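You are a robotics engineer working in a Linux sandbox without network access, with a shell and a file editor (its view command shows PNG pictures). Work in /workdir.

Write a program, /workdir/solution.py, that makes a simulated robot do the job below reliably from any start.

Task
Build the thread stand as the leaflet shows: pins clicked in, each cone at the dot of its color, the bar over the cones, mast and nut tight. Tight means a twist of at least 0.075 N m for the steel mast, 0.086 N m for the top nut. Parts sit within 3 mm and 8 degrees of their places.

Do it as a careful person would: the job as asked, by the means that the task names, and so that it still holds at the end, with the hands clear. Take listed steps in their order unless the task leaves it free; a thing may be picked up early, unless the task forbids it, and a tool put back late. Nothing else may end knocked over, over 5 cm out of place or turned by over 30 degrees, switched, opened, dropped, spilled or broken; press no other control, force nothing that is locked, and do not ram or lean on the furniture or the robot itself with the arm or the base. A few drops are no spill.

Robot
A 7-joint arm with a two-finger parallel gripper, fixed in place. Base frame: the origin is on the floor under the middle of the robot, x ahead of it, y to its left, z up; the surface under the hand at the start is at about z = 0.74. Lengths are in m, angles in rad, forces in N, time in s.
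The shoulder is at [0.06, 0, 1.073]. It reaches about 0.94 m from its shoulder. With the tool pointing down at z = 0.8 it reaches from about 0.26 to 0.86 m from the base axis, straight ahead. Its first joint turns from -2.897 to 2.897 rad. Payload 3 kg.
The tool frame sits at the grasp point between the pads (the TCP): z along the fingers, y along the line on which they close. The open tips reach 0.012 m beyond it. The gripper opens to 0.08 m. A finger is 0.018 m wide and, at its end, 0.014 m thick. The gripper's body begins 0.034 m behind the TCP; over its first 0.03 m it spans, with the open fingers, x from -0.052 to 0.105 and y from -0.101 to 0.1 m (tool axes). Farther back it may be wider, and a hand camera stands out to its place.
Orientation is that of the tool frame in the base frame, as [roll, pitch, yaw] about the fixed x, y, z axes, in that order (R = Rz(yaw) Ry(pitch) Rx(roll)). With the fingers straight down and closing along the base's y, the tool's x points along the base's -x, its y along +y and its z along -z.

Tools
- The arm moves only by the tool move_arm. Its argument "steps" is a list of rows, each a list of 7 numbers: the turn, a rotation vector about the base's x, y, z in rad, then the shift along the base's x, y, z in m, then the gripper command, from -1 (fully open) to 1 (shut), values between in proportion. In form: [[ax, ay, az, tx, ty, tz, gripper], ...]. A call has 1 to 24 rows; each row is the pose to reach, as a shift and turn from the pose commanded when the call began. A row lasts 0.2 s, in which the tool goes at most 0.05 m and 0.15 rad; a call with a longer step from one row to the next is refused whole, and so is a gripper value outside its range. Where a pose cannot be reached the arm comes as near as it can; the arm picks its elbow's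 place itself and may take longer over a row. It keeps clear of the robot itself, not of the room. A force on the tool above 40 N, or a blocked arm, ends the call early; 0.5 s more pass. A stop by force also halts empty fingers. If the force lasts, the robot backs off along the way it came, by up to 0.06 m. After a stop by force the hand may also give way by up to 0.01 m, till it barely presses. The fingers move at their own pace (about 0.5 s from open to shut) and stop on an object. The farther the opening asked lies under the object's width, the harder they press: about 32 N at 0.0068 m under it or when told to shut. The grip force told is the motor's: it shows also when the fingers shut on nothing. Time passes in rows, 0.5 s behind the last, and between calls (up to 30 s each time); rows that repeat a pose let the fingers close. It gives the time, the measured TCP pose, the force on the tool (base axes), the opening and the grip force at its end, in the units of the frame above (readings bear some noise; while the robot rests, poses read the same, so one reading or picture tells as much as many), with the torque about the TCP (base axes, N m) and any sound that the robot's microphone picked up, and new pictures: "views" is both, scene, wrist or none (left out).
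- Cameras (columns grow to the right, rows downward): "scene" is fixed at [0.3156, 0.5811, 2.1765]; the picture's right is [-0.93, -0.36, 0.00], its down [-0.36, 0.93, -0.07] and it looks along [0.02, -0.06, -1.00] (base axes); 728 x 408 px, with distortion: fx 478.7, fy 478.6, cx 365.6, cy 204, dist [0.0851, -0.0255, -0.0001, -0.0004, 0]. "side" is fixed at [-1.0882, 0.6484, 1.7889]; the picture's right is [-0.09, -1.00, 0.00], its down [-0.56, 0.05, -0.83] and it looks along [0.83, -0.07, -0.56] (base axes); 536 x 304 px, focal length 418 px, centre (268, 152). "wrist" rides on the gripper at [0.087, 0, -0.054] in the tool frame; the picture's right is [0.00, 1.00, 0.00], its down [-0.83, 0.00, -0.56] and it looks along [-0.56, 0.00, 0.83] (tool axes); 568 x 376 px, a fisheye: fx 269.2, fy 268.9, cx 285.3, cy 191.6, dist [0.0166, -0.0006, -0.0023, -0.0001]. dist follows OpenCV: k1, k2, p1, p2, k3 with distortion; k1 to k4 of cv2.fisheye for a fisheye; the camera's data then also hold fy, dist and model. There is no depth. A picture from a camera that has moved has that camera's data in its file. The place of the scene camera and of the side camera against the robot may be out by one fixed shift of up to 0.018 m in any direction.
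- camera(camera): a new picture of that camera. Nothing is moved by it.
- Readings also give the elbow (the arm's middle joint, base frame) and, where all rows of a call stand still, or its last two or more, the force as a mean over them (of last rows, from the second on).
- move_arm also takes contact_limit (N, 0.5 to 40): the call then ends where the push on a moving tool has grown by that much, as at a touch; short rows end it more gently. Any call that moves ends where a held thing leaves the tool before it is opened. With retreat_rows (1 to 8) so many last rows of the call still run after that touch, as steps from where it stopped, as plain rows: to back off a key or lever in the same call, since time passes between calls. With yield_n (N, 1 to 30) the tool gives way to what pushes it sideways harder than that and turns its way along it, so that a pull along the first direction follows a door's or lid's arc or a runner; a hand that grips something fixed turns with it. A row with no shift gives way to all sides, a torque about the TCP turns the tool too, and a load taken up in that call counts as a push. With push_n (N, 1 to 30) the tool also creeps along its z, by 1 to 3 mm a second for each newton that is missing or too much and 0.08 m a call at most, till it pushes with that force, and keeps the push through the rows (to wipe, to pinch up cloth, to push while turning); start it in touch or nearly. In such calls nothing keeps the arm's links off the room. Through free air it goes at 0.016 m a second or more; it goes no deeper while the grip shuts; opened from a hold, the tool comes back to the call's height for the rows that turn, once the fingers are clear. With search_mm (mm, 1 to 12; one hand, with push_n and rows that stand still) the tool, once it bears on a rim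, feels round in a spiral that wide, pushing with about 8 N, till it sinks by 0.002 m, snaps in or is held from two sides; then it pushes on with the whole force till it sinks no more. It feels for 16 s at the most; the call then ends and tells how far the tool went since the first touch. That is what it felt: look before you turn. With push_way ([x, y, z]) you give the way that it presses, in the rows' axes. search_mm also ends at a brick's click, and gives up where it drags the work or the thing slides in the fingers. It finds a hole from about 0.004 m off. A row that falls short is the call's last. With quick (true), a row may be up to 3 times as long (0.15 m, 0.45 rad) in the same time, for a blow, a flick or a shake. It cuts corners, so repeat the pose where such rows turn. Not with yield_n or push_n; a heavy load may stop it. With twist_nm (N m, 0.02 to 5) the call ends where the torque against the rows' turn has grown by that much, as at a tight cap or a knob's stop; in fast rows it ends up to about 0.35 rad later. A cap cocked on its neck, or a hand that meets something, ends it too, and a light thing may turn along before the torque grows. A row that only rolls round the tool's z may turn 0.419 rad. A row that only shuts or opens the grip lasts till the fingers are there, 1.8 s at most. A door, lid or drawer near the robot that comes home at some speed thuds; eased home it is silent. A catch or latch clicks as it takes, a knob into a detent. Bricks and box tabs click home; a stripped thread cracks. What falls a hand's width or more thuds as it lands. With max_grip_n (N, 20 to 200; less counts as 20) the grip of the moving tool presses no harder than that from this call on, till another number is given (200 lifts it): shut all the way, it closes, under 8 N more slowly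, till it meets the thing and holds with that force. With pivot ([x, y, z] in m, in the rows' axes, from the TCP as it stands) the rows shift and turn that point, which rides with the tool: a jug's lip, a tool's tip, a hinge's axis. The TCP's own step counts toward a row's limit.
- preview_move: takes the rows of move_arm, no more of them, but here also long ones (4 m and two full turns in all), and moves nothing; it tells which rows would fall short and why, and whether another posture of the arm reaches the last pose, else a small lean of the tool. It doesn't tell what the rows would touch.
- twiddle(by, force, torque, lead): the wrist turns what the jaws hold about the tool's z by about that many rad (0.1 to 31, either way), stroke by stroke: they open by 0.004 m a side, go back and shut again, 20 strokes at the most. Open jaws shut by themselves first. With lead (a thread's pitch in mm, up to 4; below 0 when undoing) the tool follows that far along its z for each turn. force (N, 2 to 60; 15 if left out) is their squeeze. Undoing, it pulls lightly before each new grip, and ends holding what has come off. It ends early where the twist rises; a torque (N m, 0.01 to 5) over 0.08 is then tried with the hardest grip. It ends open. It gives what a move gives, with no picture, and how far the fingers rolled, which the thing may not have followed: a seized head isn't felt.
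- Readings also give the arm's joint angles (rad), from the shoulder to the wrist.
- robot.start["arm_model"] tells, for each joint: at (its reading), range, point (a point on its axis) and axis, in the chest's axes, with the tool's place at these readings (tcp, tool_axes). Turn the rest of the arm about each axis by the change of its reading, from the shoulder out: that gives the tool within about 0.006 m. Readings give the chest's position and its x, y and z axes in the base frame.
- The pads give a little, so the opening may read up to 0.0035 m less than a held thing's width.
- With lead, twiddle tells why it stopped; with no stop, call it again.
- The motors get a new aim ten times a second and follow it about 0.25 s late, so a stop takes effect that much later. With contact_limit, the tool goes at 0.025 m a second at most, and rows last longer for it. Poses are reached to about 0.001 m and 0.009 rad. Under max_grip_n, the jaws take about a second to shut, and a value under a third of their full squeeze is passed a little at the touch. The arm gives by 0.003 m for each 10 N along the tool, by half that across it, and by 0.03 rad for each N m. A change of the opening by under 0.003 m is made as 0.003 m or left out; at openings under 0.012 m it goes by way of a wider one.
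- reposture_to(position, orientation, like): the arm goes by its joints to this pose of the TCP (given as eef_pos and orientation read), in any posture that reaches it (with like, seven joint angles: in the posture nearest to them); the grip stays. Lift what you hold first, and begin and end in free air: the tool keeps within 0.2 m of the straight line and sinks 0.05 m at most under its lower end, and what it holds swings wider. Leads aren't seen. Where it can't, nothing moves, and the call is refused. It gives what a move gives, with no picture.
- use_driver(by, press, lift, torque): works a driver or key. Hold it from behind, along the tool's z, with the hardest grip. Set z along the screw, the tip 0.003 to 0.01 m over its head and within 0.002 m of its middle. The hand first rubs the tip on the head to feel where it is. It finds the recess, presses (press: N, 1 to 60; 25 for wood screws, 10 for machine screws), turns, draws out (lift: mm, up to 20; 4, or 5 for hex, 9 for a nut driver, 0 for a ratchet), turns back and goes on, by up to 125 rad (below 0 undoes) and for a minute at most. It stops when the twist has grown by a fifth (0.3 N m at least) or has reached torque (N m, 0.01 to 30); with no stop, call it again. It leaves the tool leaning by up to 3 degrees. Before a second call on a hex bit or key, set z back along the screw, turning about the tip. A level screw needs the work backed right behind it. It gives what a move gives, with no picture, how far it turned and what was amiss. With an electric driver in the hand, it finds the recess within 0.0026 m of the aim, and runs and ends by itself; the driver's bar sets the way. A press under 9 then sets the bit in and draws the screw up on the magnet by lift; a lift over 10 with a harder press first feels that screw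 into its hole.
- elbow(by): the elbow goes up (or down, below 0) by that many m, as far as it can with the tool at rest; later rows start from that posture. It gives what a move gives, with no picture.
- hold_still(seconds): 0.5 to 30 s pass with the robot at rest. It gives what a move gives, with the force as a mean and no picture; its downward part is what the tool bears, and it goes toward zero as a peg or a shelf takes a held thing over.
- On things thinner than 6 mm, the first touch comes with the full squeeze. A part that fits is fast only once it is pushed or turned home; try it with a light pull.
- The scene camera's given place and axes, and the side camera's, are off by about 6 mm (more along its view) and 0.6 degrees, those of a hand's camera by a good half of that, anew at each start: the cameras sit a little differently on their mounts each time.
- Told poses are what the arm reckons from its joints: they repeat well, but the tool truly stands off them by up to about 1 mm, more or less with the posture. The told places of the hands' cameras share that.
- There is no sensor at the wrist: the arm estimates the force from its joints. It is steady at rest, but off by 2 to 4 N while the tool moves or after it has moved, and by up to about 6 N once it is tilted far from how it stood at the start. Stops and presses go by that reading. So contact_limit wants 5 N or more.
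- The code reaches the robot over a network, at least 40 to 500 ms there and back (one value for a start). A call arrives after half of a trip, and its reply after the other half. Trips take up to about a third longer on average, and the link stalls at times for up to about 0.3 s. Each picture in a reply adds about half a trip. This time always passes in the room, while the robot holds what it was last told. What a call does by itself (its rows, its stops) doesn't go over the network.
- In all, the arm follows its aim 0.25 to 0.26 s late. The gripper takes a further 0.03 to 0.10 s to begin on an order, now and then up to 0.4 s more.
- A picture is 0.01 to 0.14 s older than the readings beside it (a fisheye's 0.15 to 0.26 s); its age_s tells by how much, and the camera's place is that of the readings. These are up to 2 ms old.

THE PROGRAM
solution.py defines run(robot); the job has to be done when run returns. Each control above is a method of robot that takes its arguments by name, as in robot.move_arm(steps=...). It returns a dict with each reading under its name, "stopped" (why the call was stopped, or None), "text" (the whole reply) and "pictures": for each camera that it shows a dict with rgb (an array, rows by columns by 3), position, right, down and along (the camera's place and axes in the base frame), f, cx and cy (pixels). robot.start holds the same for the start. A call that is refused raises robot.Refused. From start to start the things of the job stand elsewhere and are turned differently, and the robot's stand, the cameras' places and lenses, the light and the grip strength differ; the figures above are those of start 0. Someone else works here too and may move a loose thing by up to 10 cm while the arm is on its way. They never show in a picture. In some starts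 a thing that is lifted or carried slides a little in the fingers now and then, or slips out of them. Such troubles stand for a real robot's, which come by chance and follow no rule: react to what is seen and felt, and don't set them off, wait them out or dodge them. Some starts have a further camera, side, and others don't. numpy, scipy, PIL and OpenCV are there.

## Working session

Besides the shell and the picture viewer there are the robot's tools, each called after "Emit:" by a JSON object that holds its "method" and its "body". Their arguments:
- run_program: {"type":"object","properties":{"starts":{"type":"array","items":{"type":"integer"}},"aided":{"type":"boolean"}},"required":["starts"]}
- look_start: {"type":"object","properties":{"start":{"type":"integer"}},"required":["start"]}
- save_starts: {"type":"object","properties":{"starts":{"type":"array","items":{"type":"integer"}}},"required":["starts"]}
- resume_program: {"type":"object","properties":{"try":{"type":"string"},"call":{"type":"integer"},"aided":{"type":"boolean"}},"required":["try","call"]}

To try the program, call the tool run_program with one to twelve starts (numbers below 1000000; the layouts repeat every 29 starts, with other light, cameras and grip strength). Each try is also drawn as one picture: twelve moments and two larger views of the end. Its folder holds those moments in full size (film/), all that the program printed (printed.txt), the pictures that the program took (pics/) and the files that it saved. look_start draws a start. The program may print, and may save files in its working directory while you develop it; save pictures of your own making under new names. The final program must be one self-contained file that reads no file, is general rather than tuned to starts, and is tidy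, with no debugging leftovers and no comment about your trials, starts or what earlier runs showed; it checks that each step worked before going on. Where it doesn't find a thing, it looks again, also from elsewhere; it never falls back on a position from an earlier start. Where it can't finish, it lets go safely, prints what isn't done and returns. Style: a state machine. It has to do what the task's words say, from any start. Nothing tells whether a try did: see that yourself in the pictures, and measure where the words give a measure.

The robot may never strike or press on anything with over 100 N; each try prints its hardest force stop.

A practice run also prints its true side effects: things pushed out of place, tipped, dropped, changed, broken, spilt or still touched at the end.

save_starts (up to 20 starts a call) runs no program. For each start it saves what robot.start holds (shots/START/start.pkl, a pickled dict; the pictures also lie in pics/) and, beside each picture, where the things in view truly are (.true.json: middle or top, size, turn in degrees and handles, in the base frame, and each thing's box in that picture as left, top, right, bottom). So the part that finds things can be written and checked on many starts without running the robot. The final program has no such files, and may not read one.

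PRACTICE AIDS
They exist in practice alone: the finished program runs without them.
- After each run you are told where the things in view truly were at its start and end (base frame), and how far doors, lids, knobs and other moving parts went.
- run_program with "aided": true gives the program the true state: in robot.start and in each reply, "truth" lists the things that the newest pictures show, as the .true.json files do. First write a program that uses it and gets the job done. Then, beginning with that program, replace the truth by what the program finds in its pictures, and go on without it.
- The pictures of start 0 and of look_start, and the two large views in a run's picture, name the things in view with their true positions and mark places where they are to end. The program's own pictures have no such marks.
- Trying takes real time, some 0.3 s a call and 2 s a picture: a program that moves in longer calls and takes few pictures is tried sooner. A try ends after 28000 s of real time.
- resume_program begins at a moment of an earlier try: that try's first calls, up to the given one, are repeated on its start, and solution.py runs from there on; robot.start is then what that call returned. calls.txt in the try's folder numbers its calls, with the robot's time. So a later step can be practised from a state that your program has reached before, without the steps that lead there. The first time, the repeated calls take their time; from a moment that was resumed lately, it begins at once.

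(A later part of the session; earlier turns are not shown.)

View /workdir/runs/051_start218/film.png

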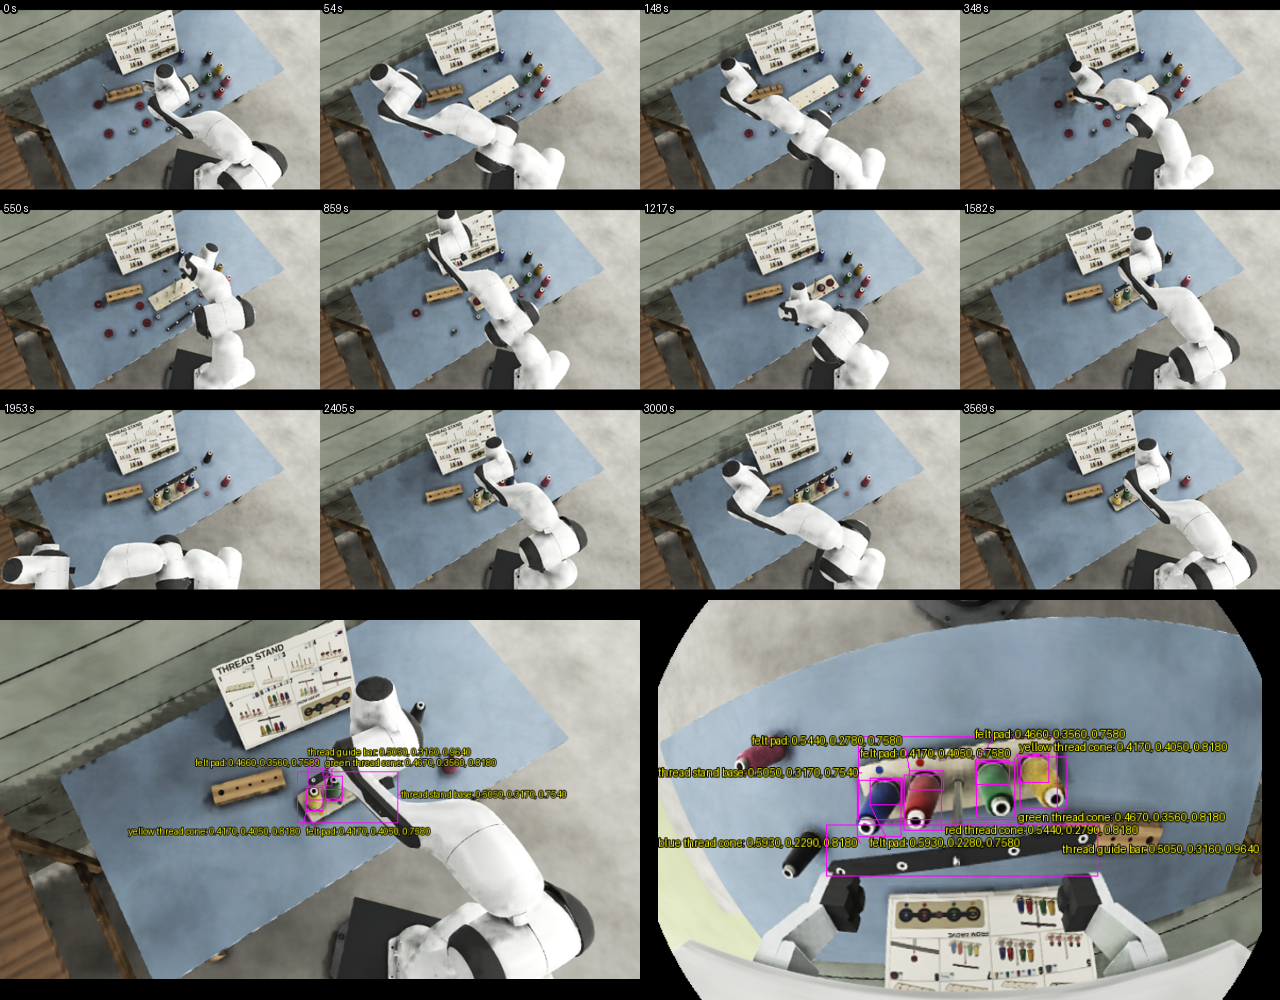

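View /workdir/runs/051_start224/film.png

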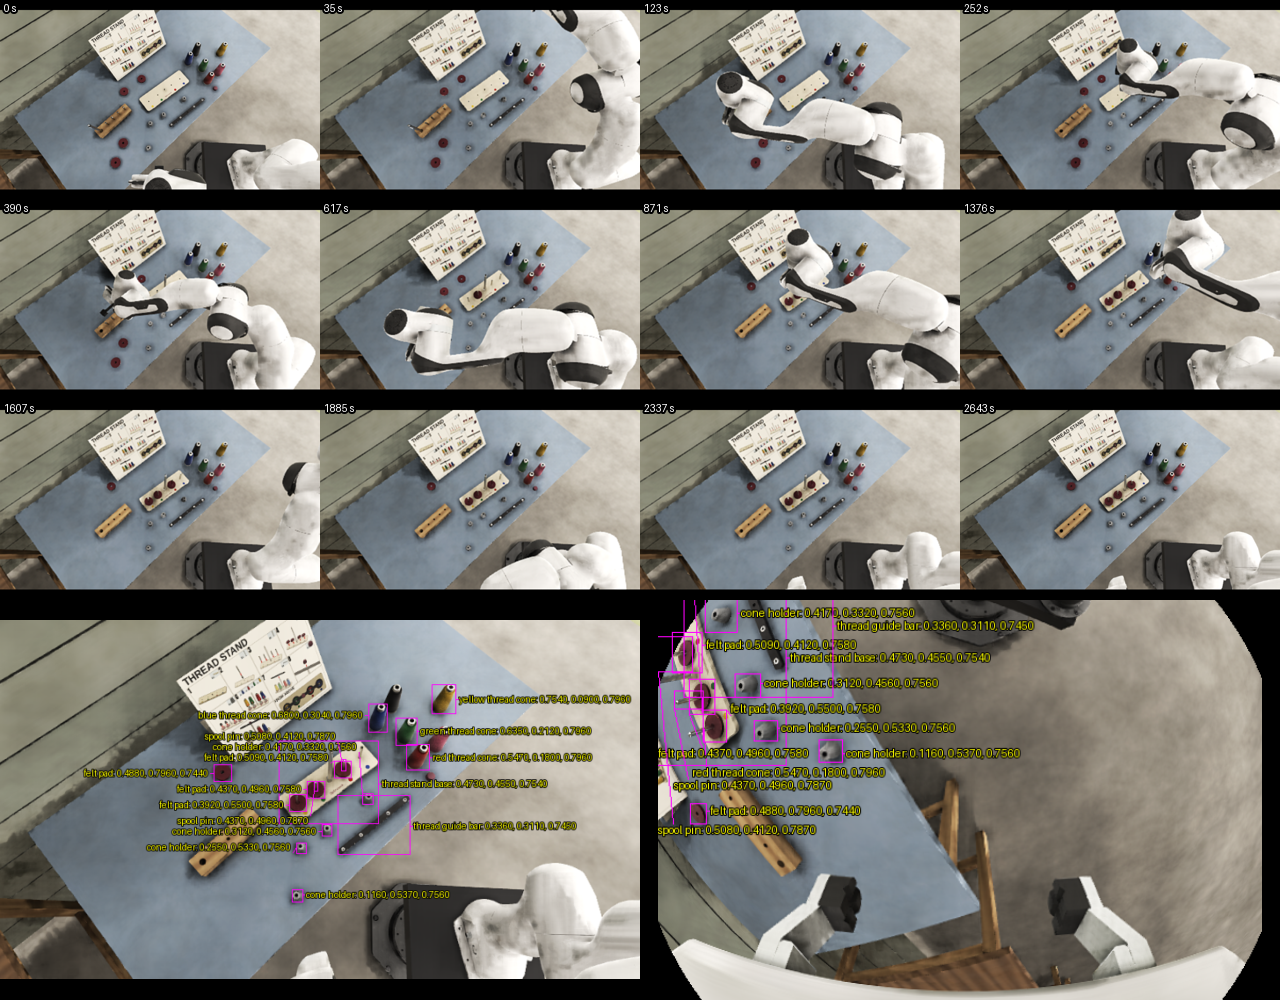

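```bash
cd /workdir; cat src/h_build.py | sed -n 420,960p
```

```text
        if max(best_of(places)[0] for places in ends) < to_beat + 0.2:
            return False
        spots = [spot for spot in self.scene.free_spots(thing) if 0.52 < self.planner.polar(spot.xy)[0] < 0.76]
        for spot in spots[:120:3]:
            merit, job = self.match(thing, None, picks, self.pick_grips(spot, others))
            if merit > 0.5 * ease:
                grips = self.pick_grips(spot, later)
                onward = max(self.match(thing, None, grips, places)[0] for places in ends)
                if onward > max(to_beat + 0.1, self.FAIR) and best_of(grips)[0] > 0.6:
                    self.job = job
                    CHOSEN(self, merit)
                    return True
        return False

    def plan_slide(self, moved, starts, opening, ways, longest, outcome, least):
        """Plans the straight move of a thing, by one of the poses, whose outcome is best and over least."""
        others, best = self.scene.obstacles(but=moved), (least, None)
        for spot in self.scene.slides(moved, ways, longest):
            stroke = self.planner.stroke(starts, spot.xy - moved.xy, others, opening)
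            if stroke:
                best = best_of([best, (outcome(spot), stroke)])
            if best[0] > 0.75:
                break
        if best[1]:
            self.job = Job(moved, None, *best[1])
            CHOSEN(self, -best[0])
        return bool(best[1])

    def plan_clearing(self, thing, ease):
        """Plans to set a neighbour aside if that makes room for the hand; a spare cone by a little, and once."""
        scene = self.scene
        for other in scene.loose:
            shifted = any(np.linalg.norm(other.xy - xy) < 0.015 for xy in self.spares_shifted)
            near = other is not thing and np.linalg.norm(other.xy - thing.middle[:2]) < 0.25
            if shifted or not near or other.lean or other.kind not in SIGHT_HEIGHT:
                continue
            rest = [standing for standing in scene.things(but=thing) if standing is not other]

            def outcome(*spot):
                return best_of(self.pick_grips(thing, cloud([*rest, *spot])))[0]

            starts = ranked(self.pick_grips(other, scene.obstacles(but=other)))
            if outcome() > ease + 0.2 and self.plan_slide(other, starts, HANDLING[other.kind].opening, circle(16),
                                                          0.12 if scene.wanted(other) else 0.03, outcome, ease + 0.15):
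                if not scene.wanted(other):
                    self.spares_shifted.append(self.job.place.position[:2])
                return True
        return False

    @staticmethod
    def drags(thing):
        """Where the fingertips could press on the thing, and the ways they could then move it."""
        if thing.lean:
            if np.sin(thing.lean) < 0.7:
                return [([thing.middle + HEIGHT[thing.kind] / 2 * UP], circle(16))] * (thing.kind in DISCS)
            *centre, radius = balls(thing)[len(balls(thing)) // 2]
            crest = lift([centre[:2]], min(centre[2] + radius, thing.top))
            along, across = (heading(thing.yaw + turn + np.array([0.0, np.pi])) for turn in (0.0, np.pi / 2))
            rolls = [(crest - radius * lift(0.5 * way, 0.13), [way]) for way in across if thing.kind not in RODS]
            return [(crest, along)] + rolls
        if thing.kind == "pad":
            return [(lift(thing.xy + reach * circle(8), thing.top), circle(16)) for reach in (0.008, 0.016)]
        return [(lift([thing.xy], thing.top), circle(16))] if thing.kind in ("bar", "nut") else []

    def plan_drag(self, thing, ease):
        """Plans to slide or roll a part with the fingertips to where the hand has more room for it."""
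        def outcome(spot):
            return best_of(self.pick_grips(spot, others))[0]

        others, longest = self.scene.obstacles(but=thing), 0.24 if thing.lean else 0.12
        yaws = thing.yaw + (np.array([-np.pi, np.pi]) / 2 if thing.kind in RODS else Planner.YAWS)
        return any(self.plan_slide(thing, self.planner.touches(points, yaws, others), DRAG_OPENING, ways, longest,
                                   outcome, ease + 0.2) for points, ways in self.drags(thing))

    # ---- states: fetching a part

    def drag(self):
        """Puts the fingertips on a flat part and slides it along."""
        arm, thing, start, end = self.arm, self.job.thing, self.job.pick, self.job.place
        arm.opening = DRAG_OPENING
        view = self.look_from(self.viewpoint(thing.middle, start, self.LOOK_HEIGHT, 0.3))
        self.scene.check(view)
        arm.raise_elbow()
        self.scene.loose.remove(thing)
        view = self.look_from(self.planner.within_reach(start.at_height(start.position[2] + 0.028)))
        if not self.still_there(view, thing):
            raise Setback(f"the {thing.kind} is no longer where it was")
        heights = start.position[2] + np.array([0.018, 0.01])
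        arm.steer(np.zeros(3), start.position[:2], start.axes, heights, contact_limit=7)
        for _ in range(3):
            arm.shift(start.position[2] - 0.012 - arm.position[2], step=0.002, contact_limit=5)
            DBG('  touch', (arm.position - start.position) * 1e3, arm.reply['ft_force'], arm.reply['stopped'])
            if arm.position[2] < start.position[2] + 0.003:
                break
        arm.shift(-0.002, rest=1)
        DBG('  press', (arm.position - start.position) * 1e3, arm.reply['ft_force'])
        arm.line(arm.aim + end.position - start.position, step=0.005, contact_limit=20, views="wrist")
        DBG('  dragged', (arm.position - end.position) * 1e3, arm.reply['stopped'], arm.reply['ft_force'], PIC())
        arm.shift(0.03, step=0.01)
        self.setbacks += 1
        return State.RECOVER

    def inspect(self):
        """Looks whether the part and what stands round it are still there, and measures its place."""
        thing, grip = self.job.thing, self.job.pick
        self.arm.opening = HANDLING[thing.kind].opening
        is_rod = thing.kind in RODS
        point = lift(thing.xy, thing.foot + np.mean(RODS[thing.kind]) if is_rod else thing.top)
        if is_rod:
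            stance, z = replace(grip, tilt=max(grip.tilt, -0.1)), point[2] + 0.16
            poses = [self.viewpoint(point, stance, z, 0.45 - min(stance.tilt, 0.1), aside) for aside in (0.09, -0.09)]
        else:
            poses = [self.viewpoint(point, grip, self.LOOK_HEIGHT, 0.3)]
        views = [self.look_from(pose) for pose in poses]
        self.scene.check(views[-1])
        self.arm.raise_elbow()
        if is_rod:
            xy, evidence = find_rod(views, thing)
            DBG('  rod', round(evidence, 2))
            xy = xy if evidence > 0.35 else None
        elif thing.kind == "bar":
            bar = fit_rigid(thing, bar_marks(views[0], thing, 0.008))
            xy = bar and bar.xy
            if bar:
                self.job.pick = replace(grip, yaw=grip.yaw + wrap(bar.yaw - thing.yaw))
                thing.yaw = bar.yaw
        else:
            slant = 0.55 - 0.12 * (self.setbacks % 3)
            xy = measure_round(self.look_from(self.viewpoint(point, grip, thing.top + 0.06, slant)), thing)
        if xy is None:
            raise Setback(f"the {thing.kind} is no longer where it was")
        DBG('  seen', (xy - thing.xy) * 1e3)
        self.job.pick = replace(self.job.pick, position=grip.position + lift(xy - thing.xy, 0.0))
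        thing.xy = xy
        return State.PICK

    def still_there(self, view, thing):
        """A last glance from just above the part."""
        if thing.kind == "bar":
            return bool(bar_marks(view, thing, 0.003))
        if thing.kind in RODS or thing.lean:
            return True
        if thing.kind in DISCS:
            redness = view.sample(lift(thing.xy + (RADIUS[thing.kind] - 0.006) * circle(12), thing.top))[:, 2]
            DBG('  redness', np.nanmin(redness), np.isfinite(redness).sum())
            return (redness < 0.3).sum() <= 1
        rim = lift(thing.xy + 0.014 * circle(8), thing.top)
        return not view.project(rim)[1].all() or measure_round(view, thing, 0.004) is not None

    def pick(self):
        """Comes down round the part, shuts the jaws on it and lifts it clear."""
        arm, thing, grip = self.arm, self.job.thing, self.job.pick
        handling, depth = HANDLING[thing.kind], grip.position[2]
        above = max(thing.top + 0.024, depth + 0.02)
        arm.opening = self.opening(thing, grip.yaw)
        there = self.still_there(self.look_from(self.planner.within_reach(grip.at_height(above))), thing)
        self.scene.loose.remove(thing)
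        DBG('  there', there, PIC())
        if not there and self.setbacks < 2:
            raise Setback(f"the {thing.kind} is no longer where it was")
        heights = [above - 0.007, (above + depth) / 2 - 0.003, depth + 0.003, depth]
        arm.steer(np.zeros(3), grip.position[:2], grip.axes, heights, contact_limit=7)
        DBG('  at', (arm.position - grip.position) * 1e3, SWIVEL(self))
        if np.linalg.norm(arm.position - grip.position) > 0.0025:
            raise Setback(f"the fingers did not get round the {thing.kind}")
        arm.set_jaws(handling.squeeze)
        arm.set_jaws(handling.squeeze, rest=14 if thing.kind == "pad" else 0, views="wrist")
        DBG('  grip', arm.width, arm.reply['grasp_force'], PIC())
        if abs(arm.width - handling.width) > 0.004 or not arm.feels_grip():
            self.vain_grips.append(thing.middle)
            raise Setback(f"the jaws did not get hold of the {thing.kind}")
        self.load = Load.of(thing, arm.position, arm.axes)
        if thing.foot == IN_HOLE:
            return State.PRESS_HOME
        self.felt = felt_pixels(self.view(), thing) if thing.kind == "pad" and not thing.lean else None
        for _ in range(2):
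            stopped = arm.shift(depth + 0.036 - arm.position[2], step=0.006, contact_limit=20)
            self.check_hold()
            if not stopped:
                return State.SET_DOWN if self.job.station is None else State.CARRY
        self.let_go()
        raise Setback(f"the {thing.kind} did not come up")

    def upright(self, xy, z, yaw):
        """The pose at which the load hangs upright, with its underside over xy at the height z."""
        return self.load.pose(Thing(self.load.kind, xy, yaw, z))

    def hover(self, xy, z, yaw):
        return self.look_from(self.planner.within_reach(self.upright(xy, z, yaw)))

    def carry(self):
        """Takes the part over its place, looks where the base is now and how the part sits in the hand."""
        scene, job = self.scene, self.job
        low = HANDLING[self.load.kind].entry + 0.03
        view = self.hover(scene.base.at(job.station), low, job.place.yaw)
        if not job.thing.lean and not scene.track_base(view):
            grip = Pose(self.arm.position, job.place.yaw, self.arm.pose.tilt)
            poses = self.viewpoints(lift(scene.base.at(job.station), PLATE), scene.landmarks(), grip,
                                    max(grip.position[2], 1.02), scene.obstacles())
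            if not any(scene.track_base(self.look_from(pose)) for pose in poses[:7:3]):
                raise Setback("the base is no longer where it was")
            view = self.hover(scene.base.at(job.station), low, job.place.yaw)
        DBG('  arrive', PIC(), self.arm.width)
        self.arm.raise_elbow()
        if self.load.kind == "pad": DBG('  felt', self.felt.sum(), (view.redness()[self.felt] < 0.25).sum())
        if self.load.kind == "pad" and (view.redness()[self.felt] < 0.25).sum() > 50 and self.setbacks < 3:
            raise Setback("the pad has slid in the fingers")
        return State.FIT

    # ---- states: fitting it

    @property
    def foot(self):
        """Where the underside of the load is."""
        return self.arm.position + self.arm.axes @ self.load.foot

    def lower(self, z):
        """Lowers the load's underside to z, or till it bears on something; mere rubbing does not stop it."""
        for _ in range(5):
            before = self.foot[2]
            stopped = self.arm.shift(z - before, step=0.003, rest=1, contact_limit=6)
            self.check_hold()
            if not stopped or before - self.foot[2] < 0.0015 or self.foot[2] < z + 0.002:
                break

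    def press(self, force, rows, **options):
        self.arm.line(rest=rows, push_n=force, push_way=[0, 0, -1], **options)
        self.check_hold()

    def approach(self, xy, axes, entry, goal):
        """Lowers the load at xy, well aimed by the time it gets to the entry, on to the goal or till it bears."""
        heights = entry + np.array([0.020, 0.013, 0.008, 0.005, 0.0025])
        self.arm.sounds = ""
        self.arm.steer(self.load.foot, xy, axes, heights, contact_limit=7)
        self.check_hold()
        DBG('  over', (self.foot - lift(xy, entry)) * 1e3, SWIVEL(self))
        self.lower(goal)
        DBG('  lowered', (self.foot - lift(xy, entry)) * 1e3, self.arm.sounds)

    def tap_round(self, xy):
        """Taps the load down at places round xy till it sinks. A pin with play would follow a rubbing search."""
        landed = self.foot[2]
        for offset in np.r_[0.002 * circle(6), 0.004 * circle(12)]:
            self.arm.shift(landed + 0.006 - self.foot[2], step=0.005)
            self.arm.steer(self.load.foot, xy + offset, self.arm.axes, [landed + 0.003], contact_limit=7)
            self.lower(landed - 0.007)
            DBG('  search tap', offset * 1e3, (self.foot - lift(xy, landed)) * 1e3)
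            if self.foot[2] < landed - 0.004:
                return True
        return False

    def put_on(self, xy, axes, entry, goal):
        """Lowers the load onto the pin or into the hole at xy, and feels for it if need be. Did it go in?

        A part that has slid down in the fingers bears too early, so the height alone doesn't tell.
        """
        self.approach(xy, axes, entry, goal)
        found = self.foot[2] < entry - 0.0025 or self.arm.clicked()
        if not found and self.load.kind == "pin" and self.foot[2] > entry + 0.002:
            self.press(30, 7)
            found = self.arm.clicked()
            DBG('  search press', (self.foot - lift(xy, entry)) * 1e3, self.arm.sounds)
        if not found and self.load.kind != "pad":
            if self.load.kind in ("holder", "cone"):
                found = self.tap_round(xy)
            else:
                self.press(8, 3, search_mm=6 if self.load.retries else 4)
                found = "sank" in (self.arm.reply["stopped"] or "") or self.arm.clicked()
                DBG('  search', (self.foot - lift(xy, entry)) * 1e3, self.arm.sounds, (self.arm.reply['stopped'] or '')[17:50])
            self.lower(goal)
        return found or self.foot[2] < entry - 0.0025

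    def let_go(self):
        opening, self.load = HANDLING[self.load.kind].opening, None
        self.arm.set_jaws(opening)
        self.arm.aim_at_reading()

    def fit(self):
        """Brings the part down to its seat or onto its thread."""
        kind, place = self.load.kind, self.job.place
        handling = HANDLING[kind]
        yaw = place.yaw
        if kind == "bar":
            yaw += wrap(2 * (self.scene.base.yaw - yaw)) / 2
        goal = handling.release - (0.003 if handling.release == handling.seat else 0.0)
        xy = self.scene.base.at(self.job.station)
        if not self.put_on(xy, self.upright(xy, goal, yaw).axes, handling.entry, goal):
            raise Setback(f"the {kind} did not find its place")
        if kind == "pin":
            self.click_in()
        elif kind in THREAD_PITCH:
            self.start_thread()
        elif kind != "pad" and self.foot[2] > (handling.entry + handling.release) / 2:
            raise Setback(f"the {kind} got stuck on its way down")
        return self.leave_on_base()

    def leave_on_base(self):
        self.scene.put_on_base(self.load.kind, self.job.station)
        self.let_go()
        self.arm.withdraw()
        return State.TIGHTEN if self.scene.slack else State.VERIFY

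    def press_home(self):
        """Sets a pin upright that was found standing loose in its hole, and clicks it in."""
        pose = self.upright(self.job.thing.xy, self.foot[2], self.job.place.yaw)
        self.arm.sounds = ""
        self.arm.steer(self.load.foot, self.job.thing.xy, pose.axes, [self.foot[2]] * 2)
        self.click_in()
        return self.leave_on_base()

    def click_in(self):
        for force in (25, 30, 30):
            self.press(force, 7)
            DBG('  press', force, self.arm.sounds, (self.foot[2] - HANDLING['pin'].seat) * 1e3)
            if self.arm.clicked():
                return
        raise Setback("the pin did not click in")

    def start_thread(self):
        """Gives the part a quarter turn, unless it is a mast that was picked up lying and is held by its middle."""
        self.screwed = 0.0
        if not self.job.thing.lean:
            self.arm.turn_about(self.foot[:2], -np.pi / 2, push_n=5, push_way=[0, 0, -1])
            self.check_hold()
            DBG('  quarter', (self.foot[2] - HANDLING[self.load.kind].seat) * 1e3, self.arm.reply['stopped'])

    def push_down(self):
        """Pushes a pad that is caught on the tip of its pin down, with a fingertip on either side of the pin."""
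        station, tip = self.scene.caught_pad(self.views), HANDLING["pad"].entry
        grips = self.place_grips("pad", station, self.scene)
        poses = ranked((merit / (0.1 + abs(pose.tilt)), pose) for merit, pose in grips)
        if not poses:
            raise Setback("the hand has no room to push the pad down")
        self.arm.opening = 0.018
        self.travel(self.planner.within_reach(poses[0].at_height(tip + 0.05)))
        self.arm.steer(np.zeros(3), poses[0].position[:2], poses[0].axes, [tip + 0.04, tip + 0.034], contact_limit=7)
        for _ in range(3):
            stopped = self.arm.shift(tip - 0.005 - self.arm.position[2], step=0.003, contact_limit=8)
            DBG('  push down', (self.arm.position[2] - tip) * 1e3, self.arm.reply['ft_force'], stopped)
            if not stopped:
                break
        self.setbacks += 1
        return State.RECOVER

    def reach_round(self, kind, xy, yaw, z):
        """Brings the open hand down round the mast or a part that is on it."""
        self.arm.opening = HANDLING[kind].opening
        self.travel(self.planner.within_reach(Pose(lift(xy, self.scene.seated("nut", 0.0).top + 0.04), yaw)))
        if self.arm.steer(np.zeros(3), xy, pointing(yaw), z + np.array([0.03, 0.02, 0.008, 0.0]), contact_limit=7):
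            raise Setback(f"the fingers did not get round the {kind}")

    def tighten(self):
        """Screws the part down. It pauses just short of the thread's end, while the bar can still be turned."""
        arm, scene, kind = self.arm, self.scene, self.scene.slack
        xy, z = scene.base.xy, HANDLING[kind].seat + HANDLING[kind].hold_at + 0.0015
        if np.linalg.norm(arm.position - lift(xy, z)) > 0.035 or abs(arm.pose.tilt) > 0.4:
            self.reach_round(kind, xy, self.planner.polar(xy)[1], z)
        for _ in range(3):
            # The hand sags as it turns, so it is aimed anew after every few strokes.
            arm.ease_wrist(*self.planner.roll_range)
            arm.steer(np.zeros(3), xy, pointing(arm.pose.yaw), [z] * 3)
            rolled, twist = arm.twiddle(10, THREAD_PITCH[kind])
            DBG('  twiddle', (arm.position - lift(xy, z)) * 1e3, rolled, arm.reply.get('heard'), arm.reply['stopped'])
            self.screwed += rolled / (2 * np.pi) * THREAD_PITCH[kind] / 1000
            if twist >= TIGHT_ENOUGH:
                scene.slack = None
                break
        arm.set_jaws(HANDLING[kind].opening)
        arm.line(self.planner.ceiling(arm.pose, scene.seated(kind, 0.0).top + 0.035).position, step=0.015)
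        arm.turn_about(arm.aim[:2], arm.joints[6] + 0.4)
        if scene.slack and self.screwed > 3 * THREAD_LENGTH:
            scene.doubt_last()
            raise Setback(f"the {kind} does not come tight")
        if not scene.slack and self.screwed < THREAD_LENGTH / 2:
            scene.doubt_last()
            raise Setback(f"the {kind} jammed before it was down")
        return State.VERIFY

    def look_at_fitted(self, kind, station):
        """A view that shows the part in its place, if need be from another side; None if there is none."""
        scene, part = self.scene, self.scene.seated(kind, station)
        if kind in ("bar", "nut"):
            centre, z = lift(part.xy, 0.90), 1.12
            points = [lift(scene.seated("bar", 0.0).at(x), part.top) for x in STATIONS]
        else:
            centre, z = lift(part.xy, PLATE), self.LOOK_HEIGHT
            points = list(lift(part.xy + 1.3 * RADIUS[kind] * circle(6), part.top if kind != "mast" else 0.85))
        grip = Pose(self.arm.position, self.arm.pose.yaw)
        poses = self.viewpoints(centre, 2 * points + scene.landmarks(), grip, z, scene.obstacles(but_station=station))
        for pose in poses[:7:3]:
            view = self.look_from(pose)
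            scene.track_base(view)
            if scene.sits(view, kind, station) and (kind != "nut" or scene.track_bar(view)):
                return view
        return None

    def verify(self):
        """Looks whether the part last fitted sits where it should."""
        kind, station = self.scene.fitted[-1]
        view = self.look_at_fitted(kind, station)
        if not view:
            self.scene.doubt_last()
            raise Setback(f"the {kind} does not show in its place")
        DBG('  done', PIC(), self.arm.reply['time_s'], 'skew %.1f' % np.degrees(self.scene.skew) if self.scene.skew else '')
        self.setbacks = 0
        self.scene.check(view)
        return State.CHOOSE

    def align(self):
        """Turns the bar on the mast until it is over the cones."""
        arm, scene, bar = self.arm, self.scene, self.scene.seated("bar", 0.0)
        self.alignments += 1
        yaw = self.planner.polar(bar.xy)[1] + 0.8 + scene.skew / 2
        yaw += wrap(2 * (bar.yaw - yaw)) / 2
        self.reach_round("bar", bar.xy - 0.032 * heading(yaw), yaw, bar.foot + HANDLING["bar"].hold_at - 0.002)
        arm.set_jaws(0.0, max_grip_n=20)
        arm.turn_about(bar.xy, -scene.skew)
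        arm.line(rest=2)
        arm.set_jaws(HANDLING["bar"].opening, max_grip_n=200)
        arm.shift(0.04, step=0.015)
        scene.skew = 0.0
        if not self.look_at_fitted("bar", 0.0):
            raise Setback("the bar does not show on the mast")
        DBG('  aligned', PIC(), 'skew %.1f' % np.degrees(scene.skew))
        return State.CHOOSE

    # ---- states: when something has gone wrong

    def set_down(self):
        """Puts the load on its new spot, or back where it came from."""
        thing, rest = self.job.thing, self.job.place if self.job.station is None else self.job.pick
        foot = rest.position + rest.axes @ self.load.foot
        in_rack = thing.foot == IN_RACK
        entry = RACK if in_rack else foot[2]
        self.travel(self.planner.within_reach(rest.at_height(rest.position[2] + entry - foot[2] + 0.03)))
        if in_rack:
            rests = self.put_on(thing.xy, rest.axes, entry, IN_RACK - 0.0005) and self.foot[2] < entry - 0.005
        else:
            self.approach(foot[:2], rest.axes, entry, entry - 0.0005)
            rests = self.foot[2] < entry + 0.02
        if not rests:
            raise Setback(f"the {thing.kind} could not be set down")
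        thing.xy, thing.foot = self.foot[:2], TABLE if self.job.station is None else thing.foot
        self.let_go()
        self.arm.withdraw()
        if thing.lean:
            self.setbacks += 1
        else:
            self.scene.loose.append(thing)
        return State.RECOVER if self.setbacks else State.CHOOSE

    def recover(self):
        """Frees the hand and goes back to looking."""
        if self.load and not self.holding():
            self.load = None
        if self.setbacks > self.MOST_SETBACKS + bool(self.load):
            return State.FINISH
        if self.load:
            self.rise()
            self.load.retries += 1
            return State.CARRY if self.job.station is not None and self.load.retries % 2 else State.SET_DOWN
        if self.job and self.arm.opening < HANDLING[self.job.thing.kind].opening:
            self.arm.set_jaws(HANDLING[self.job.thing.kind].opening)
        self.unwind()
        return State.SURVEY if self.tour else State.EXPLORE

    def finish(self):
        """Lets go of whatever is still held, where it bears on something, and takes the hand clear."""
        if self.load:
            self.lower(TABLE)
            self.let_go()
        self.rise()
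        self.arm.opening = 0.08
        self.travel(self.lookout(self.planner.polar(self.arm.position)[1]))
        return State.END


def run(robot):
    Builder(robot).run()
```

```bash
cd /workdir && cat src/e_plan.py
```

```text
# ---------------------------------------------------------------- keeping clear

def slab(thing, length, width, z):
    along, across = np.meshgrid(*[np.linspace(-side / 2, side / 2, int(side / 0.009) + 2) for side in (length, width)])
    return lift(thing.at(along, across).reshape(-1, 2), z)


def balls(thing):
    """The thing as balls (x, y, z, radius), for the planner to keep clear of."""
    def column(low, high, radius, step):
        heights = np.arange(low, high + 1e-6, step)
        return np.c_[np.tile(thing.xy, (len(heights), 1)), heights, np.broadcast_to(radius, len(heights))]

    def rim(radius, z):
        return np.c_[lift(thing.xy + (radius - 0.002) * circle(16), z - 0.002), np.full(16, 0.002)]

    kind = thing.kind
    if kind == "leaflet":
        length, height = LEAFLET_SIZE
        along, up = np.meshgrid(np.linspace(-length / 2, length / 2, 22), np.linspace(0, height, 16))
        back, z = up * np.sin(LEAFLET_LEAN), TABLE + up * np.cos(LEAFLET_LEAN)
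        face = lift(thing.at(along, back + 0.004), z).reshape(-1, 3)
        prop = lift(thing.at(along, 2 * back.max() - back), z)[::2, ::3].reshape(-1, 3)
        return np.c_[np.r_[face, prop], np.full(len(face) + len(prop), 0.013)]
    if kind in SIZE:
        # The hand comes from above, so all that is under the raised bar is barred as well.
        points = np.concatenate([slab(thing, *SIZE[kind], z) for z in np.arange(thing.top - 0.001, TABLE, -0.04)])
        stud = [[*thing.xy, HANDLING["mast"].entry - 0.004, 0.005]] * (kind == "base")
        return np.array([*np.c_[points, np.full(len(points), 0.001)], *stud])
    if thing.lean:
        inset = min(0.7 * RADIUS[kind], HEIGHT[kind] / 2)
        heights = np.arange(inset, HEIGHT[kind] - inset + 0.002, 0.004)
        return np.c_[thing.on_axis(heights), np.interp(heights, *PROFILE[kind])]
    if kind in RODS:
        return column(thing.top - 0.004 * int(HEIGHT[kind] / 0.004), thing.top - 0.004, RADIUS[kind], 0.004)
    if kind == "cone":
        body = column(thing.foot + 0.015, thing.foot + 0.085, np.linspace(0.026, 0.0205, 8), 0.01)
        return np.r_[body, rim(0.0185, thing.top - 0.010), rim(0.011, thing.top)]
    middle_ball = column(thing.top - 0.002, thing.top - 0.002, 0.002, 1.0)
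    if kind == "holder":
        return np.r_[middle_ball, rim(0.011, thing.top), rim(0.0145, thing.foot + 0.014)]
    return np.r_[middle_ball, rim(RADIUS[kind], thing.top), rim(RADIUS[kind] / 2, thing.top)]


def cloud(things):
    return np.concatenate([np.zeros((0, 4))] + [balls(thing) for thing in things])


def room(thing, obstacles):
    """The least gap between a part and the obstacles, seen from above."""
    own = thing.own(obstacles[:, :2])
    if thing.kind == "bar":
        gaps = np.linalg.norm(np.maximum(np.abs(own) - np.array(SIZE["bar"]) / 2, 0), axis=1)
    else:
        own[:, 0] -= np.clip(own[:, 0], 0, HEIGHT[thing.kind] * np.sin(thing.lean))
        gaps = np.linalg.norm(own, axis=1) - RADIUS[thing.kind]
    return (gaps - obstacles[:, 3]).min()


def swings_freely(thing, pivot, angle, obstacles):
    """Whether a lying part can turn by the angle about the pivot, without pushing any of the obstacles."""
    least = min(0.0, room(thing, obstacles))
    stages = (replace(thing, xy=pivot + turn2(turn) @ (thing.xy - pivot), yaw=thing.yaw + turn)
              for turn in np.linspace(0, angle, 10)[1:])
    return all(room(stage, obstacles) >= least for stage in stages)


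def cylinder_gap(points, start, end, radius):
    axis = unit(end - start)
    offset = points - (start + end) / 2
    along = offset @ axis
    out = np.stack([np.sqrt(np.maximum((offset ** 2).sum(1) - along ** 2, 0)) - radius,
                    np.abs(along) - np.linalg.norm(end - start) / 2])
    return np.linalg.norm(np.maximum(out, 0), axis=0) + np.minimum(out.max(0), 0)


def box_gap(points, boxes):
    out = np.abs(points[:, None] - boxes.mean(2)) - np.ptp(boxes, axis=2) / 2
    return (np.linalg.norm(np.maximum(out, 0), axis=-1) + np.minimum(out.max(-1), 0)).min(1)


def hand_boxes(opening):
    """Palm, the box behind it, the camera with its stalk, and the fingers: ranges in tool axes."""
    boxes = [[(-0.023, 0.023), (-0.104, 0.104), (-0.070, -0.034)],
             [(-0.031, 0.031), (-0.104, 0.104), (-0.125, -0.070)],
             [(-0.052, -0.023), (-0.021, 0.021), (-0.085, -0.034)],
             [(0.066, 0.106), (-0.021, 0.021), (-0.080, -0.034)],
             [(0.023, 0.080), (-0.012, 0.012), (-0.100, -0.055)]]
    for side in (-1, 1):
        for thickness, span in ((0.014, (-0.006, 0.012)), (0.020, (-0.013, -0.006)), (0.027, (-0.034, -0.013))):
            boxes.append([(-0.010, 0.010), sorted(side * (opening / 2 + np.array([0, thickness]))), span])
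    return np.array(boxes)


def between_jaws(pose, opening, obstacles):
    """Whether the jaws would shut on any of the obstacles."""
    inside = np.array([[(-0.010, 0.010), (-opening / 2, opening / 2), (-0.034, 0.012)]])
    return bool(np.any(box_gap((obstacles[:, :3] - pose.position) @ pose.axes, inside) < obstacles[:, 3]))


def fingertip(tilt):
    """The lowest point of the fingers, in the tool's frame."""
    return np.array([0.009 * np.sign(tilt), 0.0, 0.012])


@dataclass(frozen=True)
class Pose:
    position: np.ndarray
    yaw: float
    tilt: float = 0.0

    @property
    def axes(self):
        return pointing(self.yaw, self.tilt)

    def at_height(self, z):
        return replace(self, position=lift(self.position[:2], z))

    def over(self, floor):
        """The pose, raised as far as is needed for the fingertips to clear the floor."""
        return self.at_height(max(self.position[2], floor + 0.0013 - self.axes[2] @ fingertip(self.tilt)))


@dataclass
class Load:
    """A part in the hand: its underside's middle and its axes, both in the tool's frame."""
    kind: str
    foot: np.ndarray
    axes: np.ndarray
    retries: int = 0

    @classmethod
    def of(cls, thing, position, axes):
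        """The thing in a hand that has shut on it. The jaws bring its axis into their middle plane."""
        axis, foot = thing.axis @ axes, (thing.on_axis(0.0) - position) @ axes
        up, held_at = unit(axis * [1, 0, 1]), -foot @ axis
        return cls(thing.kind, (foot + held_at * axis) * [1, 0, 1] - held_at * up,
                   np.column_stack([np.cross([0, 1, 0], up), [0, 1, 0], up]))

    def pose(self, thing):
        """The pose of the hand that holds the load where the thing is, and leaning like it."""
        tilt = wrap(np.arctan2(-self.axes[0, 2], -self.axes[2, 2]) - thing.lean)
        return Pose(thing.on_axis(0.0) - pointing(thing.yaw, tilt) @ self.foot, thing.yaw, tilt)

    def gap(self, points):
        own = (points - self.foot) @ self.axes
        if self.kind == "bar":
            half = np.array(SIZE["bar"]) / 2
            return box_gap(own, np.array([[(-half[0], half[0]), (-half[1], half[1]), (0, HEIGHT["bar"])]]))
        return cylinder_gap(own, np.zeros(3), UP * HEIGHT[self.kind], RADIUS[self.kind])


@dataclass
class Posture:
    wrist: np.ndarray
    forearm: np.ndarray     # its axis
    outward: np.ndarray     # from the wrist to the hand's axis
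    stretch: float          # from the shoulder to the wrist
    twist: float            # of the forearm
    bend: float             # between the forearm and the hand
    roll: float             # of the last joint


def in_sight(camera, point, obstacles, margin=0.008):
    """Whether nothing stands between the camera and the point."""
    higher = obstacles[obstacles[:, 2] > point[2] + 0.005]
    return bool(np.all(cylinder_gap(higher[:, :3], point, camera, margin) > higher[:, 3]))


def would_see(pose, point, obstacles, load=None):
    """Whether the hand camera would have the point in plain view from the pose."""
    own = (point - pose.position) @ pose.axes
    x, y, z = CAMERA_AXES @ (own - CAMERA_AT)
    camera = pose.position + pose.axes @ CAMERA_AT
    return (abs(x) < 0.75 * z and -0.62 * z < y < 0.15 * z
            and np.linalg.norm((point - camera)[:2]) < camera[2] - point[2]
            and not (load and load.gap(np.linspace(CAMERA_AT, own, 40)).min() < 0.006)
            and in_sight(camera, point, obstacles))


class Planner:
    """Knows the arm's shape, and finds poses and ways that keep it clear of the things."""

    UPPER_ARM, FOREARM, FOREARM_BEND = 0.3266, 0.3928, 0.212
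    WRIST_OFFSET, HAND_LENGTH, FULL_STRETCH = 0.088, 0.207, 0.714
    CARRY_ABOVE = TABLE + HEIGHT["cone"] + 0.015
    TILTS = np.radians([-45, -40, -35, -30, -25, -20, -16, -12, -8, -4, 0, 4, 8, 12, 16, 20, 26])
    YAWS = np.radians(np.arange(0, 360, 10))

    def __init__(self, start):
        model = start["arm_model"]
        self.shoulder = np.array(start["chest position"]) + np.array(model["point"][1]) @ np.array(start["chest axes"])
        self.roll_range = model["range"][6]
        self.daring = 0.0           # how much of its margin the hand gives up, where there is no other way

    def polar(self, xy):
        x, y = xy[:2] - self.shoulder[:2]
        return np.hypot(x, y), np.arctan2(y, x)

    def cartesian(self, radius, azimuth, z):
        return lift(self.shoulder[:2] + radius * heading(azimuth), z)

    def roll(self, angle):
        """The angle as the last joint would read it."""
        centre = np.mean(self.roll_range)
        return centre + wrap(angle - centre)

    def posture(self, pose):
        """How the arm stands at the pose with its elbow up, or None if that is out of reach."""
        x, y, z = pose.axes.T
        forearm = unit(lift(heading(self.polar(pose.position)[1]), -0.3))
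        for _ in range(5):
            outward = unit(forearm - z * (forearm @ z))
            wrist = pose.position - self.HAND_LENGTH * z - self.WRIST_OFFSET * outward
            stretch = np.linalg.norm(wrist - self.shoulder)
            line = (wrist - self.shoulder) / stretch
            cosine = (stretch ** 2 + self.FOREARM ** 2 - self.UPPER_ARM ** 2) / (2 * stretch * self.FOREARM)
            bend = np.arccos(np.clip(cosine, -1, 1)) + self.FOREARM_BEND
            forearm = line * np.cos(bend) - unit(UP - line * line[2]) * np.sin(bend)
        twist, bend = np.arccos(np.clip([unit(np.cross(forearm, z)) @ unit(np.cross(UP, line)), forearm @ z], -1, 1))
        if not 0.24 < stretch < self.FULL_STRETCH or twist > 1.9 or bend < 0.24:
            return None
        roll = self.roll(np.arctan2(outward @ y, -outward @ x))
        return Posture(wrist, forearm, outward, stretch, twist, bend, roll)

    def suits(self, pose, spare_roll=0.0):
        """Whether the pose is in reach, with the wrist's joints well inside their ranges."""
        posture, (least, most) = self.posture(pose), self.roll_range
        return (bool(posture) and posture.twist < 1.6 and posture.bend > 0.34
                and least + 0.3 < posture.roll < most - 0.4 - spare_roll)

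    def clearance(self, pose, obstacles, opening, load=None, floor=TABLE):
        """The least gap between the robot (with its load) and the obstacles; -1 if out of reach."""
        posture = self.posture(pose)
        if posture is None:
            return -1.0
        wrist, forearm, outward = posture.wrist, posture.forearm, posture.outward
        axes, boxes = pose.axes, hand_boxes(opening)
        tool, left = axes[:, 2], unit(np.cross(forearm, axes[:, 2]))
        lowest = pose.position[2] + boxes[:5].mean(2) @ axes[2] - np.ptp(boxes[:5], axis=2) / 2 @ np.abs(axes[2])
        gaps = [0.05, lowest.min() - floor]
        column = np.c_[np.tile(self.shoulder[:2], (8, 1)), np.linspace(TABLE, 1.2, 8), np.full(8, 0.14)]
        near = np.r_[obstacles[np.linalg.norm(obstacles[:, :3] - pose.position, axis=1) < 0.27], column]
        own = (near[:, :3] - pose.position) @ axes
        gaps.append((box_gap(own, boxes) - near[:, 3]).min())
        if load:
            gaps.append((load.gap(own) - near[:, 3]).min())
        tall = obstacles[obstacles[:, 2] > min(wrist[2], pose.position[2] + 0.12) - 0.11]
        if len(tall):
            lobe = axes @ np.array([-0.04, -0.04, 0.0])
            links = [(pose.position - 0.10 * tool, pose.position - 0.29 * tool, 0.045),
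                     (pose.position - 0.10 * tool + lobe, pose.position - 0.14 * tool + lobe, 0.032),
                     (wrist, wrist + self.WRIST_OFFSET * outward, 0.054),
                     (wrist - 0.065 * left, wrist + 0.14 * left, 0.062),
                     (wrist + 0.085 * left, wrist - 0.2 * forearm + 0.04 * left, 0.055),
                     (wrist - 0.08 * forearm, wrist - 0.40 * forearm, 0.070)]
            gaps += [(cylinder_gap(tall[:, :3], *link) - tall[:, 3]).min() for link in links]
        return min(gaps)

    def sweep(self, start, goal):
        """Closely spaced poses from start to goal, on an arc round the robot."""
        def numbers(pose):
            (radius, azimuth), posture = self.polar(pose.position), self.posture(pose)
            roll = posture.roll if posture else self.roll(azimuth - pose.yaw)
            return np.array([radius, azimuth, pose.position[2], roll + wrap(azimuth - pose.yaw - roll), pose.tilt])

        a, b = numbers(start), numbers(goal)
        change = np.abs(b - a)
        length = np.linalg.norm(change[:3] * [1, max(a[0], b[0]), 1])
        turn = np.hypot(abs((b - a)[1] - (b - a)[3]), change[4])
        count = max(1, int(np.ceil(max(length / 0.015, turn / 0.06))))
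        return [Pose(self.cartesian(*row[:3]), row[1] - row[3], row[4]) for row in np.linspace(a, b, count + 1)[1:]]

    def within_reach(self, pose):
        """The pose, drawn in toward the robot (or out from it) as far as is needed to reach it."""
        radius, azimuth = self.polar(pose.position)
        for shift in np.arange(0, 0.3, 0.01) * np.sign(0.5 - radius):
            moved = replace(pose, position=self.cartesian(radius + shift, azimuth, pose.position[2]))
            if self.posture(moved):
                return moved
        return None

    def ceiling(self, pose, z):
        """The pose, raised straight toward z as far as the arm reaches."""
        heights = [*np.arange(pose.position[2], z, 0.01), z]
        return pose.at_height(max([pose.position[2]] + [h for h in heights if self.posture(pose.at_height(h))]))

    def route(self, start, goal, obstacles, opening, load=None):
        """Legs from start to goal: straight up, across at the lowest safe height, straight down."""
        def climb(pose, z, inside):
            radius, azimuth = self.polar(pose.position)
            return [self.ceiling(pose, z),
                    self.within_reach(replace(pose, position=self.cartesian(min(radius, inside), azimuth, z)))]

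        hang = np.linalg.norm(load.foot) if load else 0.015
        lowest = max(start.position[2], goal.position[2], self.CARRY_ABOVE + hang)
        options = sorted(itertools.product(np.arange(0, 0.3, 0.03), (1.0, 0.62, 0.52, 0.42)),
                         key=lambda option: option[0] + 0.15 * (1 - option[1]))
        for rise, inside in options:
            corners = [*climb(start, lowest + rise, inside), *climb(goal, lowest + rise, inside)[::-1]]
            if any(corner is None for corner in corners):
                continue
            ends = [self.clearance(corner, obstacles, opening, load) for corner in (corners[0], corners[3])]
            legs = [self.sweep(a, b) for a, b in zip([start] + corners, corners + [goal])]
            needed = (min(0.018, ends[0] - 0.002), 0.018, min(0.018, ends[1] - 0.002))
            if all(self.clearance(pose, obstacles, opening, load) > max(least, 0.003)
                   for leg, least in zip(legs[1:4], needed) for pose in leg[::-2]):
                return legs
        raise Setback("no free way for the arm")

    def viewpoint(self, point, grip, z, slant, aside, obstacles, opening, load=None):
        """A free pose at height z or above, turned like the grip, whose camera faces the point; or None."""
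        for tilt in (grip.tilt, 0.0):
            axes = pointing(grip.yaw, tilt)
            camera = axes @ CAMERA_AT
            back = (z + camera[2] - point[2]) * np.tan(slant + tilt)
            xy = point[:2] - back * heading(grip.yaw) - camera[:2] + aside * axes[:2, 1]
            for height in np.arange(z, z + 0.2, 0.02):
                pose = self.within_reach(Pose(lift(xy, height), grip.yaw, tilt))
                if pose and self.clearance(pose, obstacles, opening, load) > 0.012:
                    return pose
        return None

    def merit(self, pose, obstacles, opening, headroom, spare_roll=0.0, load=None, floor=TABLE):
        """From 0 to 1: how freely the hand stands at the pose and can rise from it."""
        if not self.suits(pose, spare_roll) or not self.posture(pose.at_height(pose.position[2] + headroom)):
            return 0.0
        gap, posture = self.clearance(pose, obstacles, opening, load, floor) + self.daring, self.posture(pose)
        comfort = (1 - 0.03 * abs(posture.roll + 0.4) - 0.3 * ramp(posture.stretch, 0.68, 0.71)
                   - 0.15 * ramp(posture.bend, 0.45, 0.34))
        return comfort * np.tanh(gap / 0.012) if gap > 0.002 else 0.0

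    def grips(self, point, yaws, obstacles, opening, headroom, spare_roll=0.0, insets=(0.0,), floor=TABLE):
        """For each tilt, the best way to stand at the point, or short of it by an inset: (merit, pose)."""
        best, obstacles = [], obstacles[obstacles[:, 2] >= floor]
        for tilt in self.TILTS:
            options = []
            for inset, yaw in itertools.product(insets, yaws):
                pose = Pose(point - lift(inset * np.sign(tilt) * heading(yaw), 0.0), yaw, tilt).over(floor)
                merit = self.merit(pose, obstacles, opening, headroom, spare_roll, floor=floor)
                options.append(((1 - 50 * inset) * merit, pose))
            best.append(best_of(options))
        return best

    def touches(self, points, yaws, obstacles):
        """The best few poses that have the fingertips on one of the points."""
        options = []
        for point, tilt in itertools.product(points, self.TILTS):
            poses = [Pose(point - pointing(yaw, tilt) @ fingertip(tilt), yaw, tilt) for yaw in yaws]
            options.append(best_of((self.merit(pose, obstacles, DRAG_OPENING, 0.03) / (1 + 0.3 * abs(tilt)), pose)
                                   for pose in poses))
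        return ranked(options)[:16]

    def stroke(self, starts, shift, obstacles, opening):
        """The two ends of a free, level stroke by the shift from one of the poses, or None."""
        for start in starts:
            way = [replace(start, position=start.position + lift(share * shift, 0.0)) for share in np.linspace(0, 1, 7)]
            if all(self.merit(pose, obstacles, opening, 0.03) > 0.2 for pose in way):
                return start, way[-1]
        return None
```

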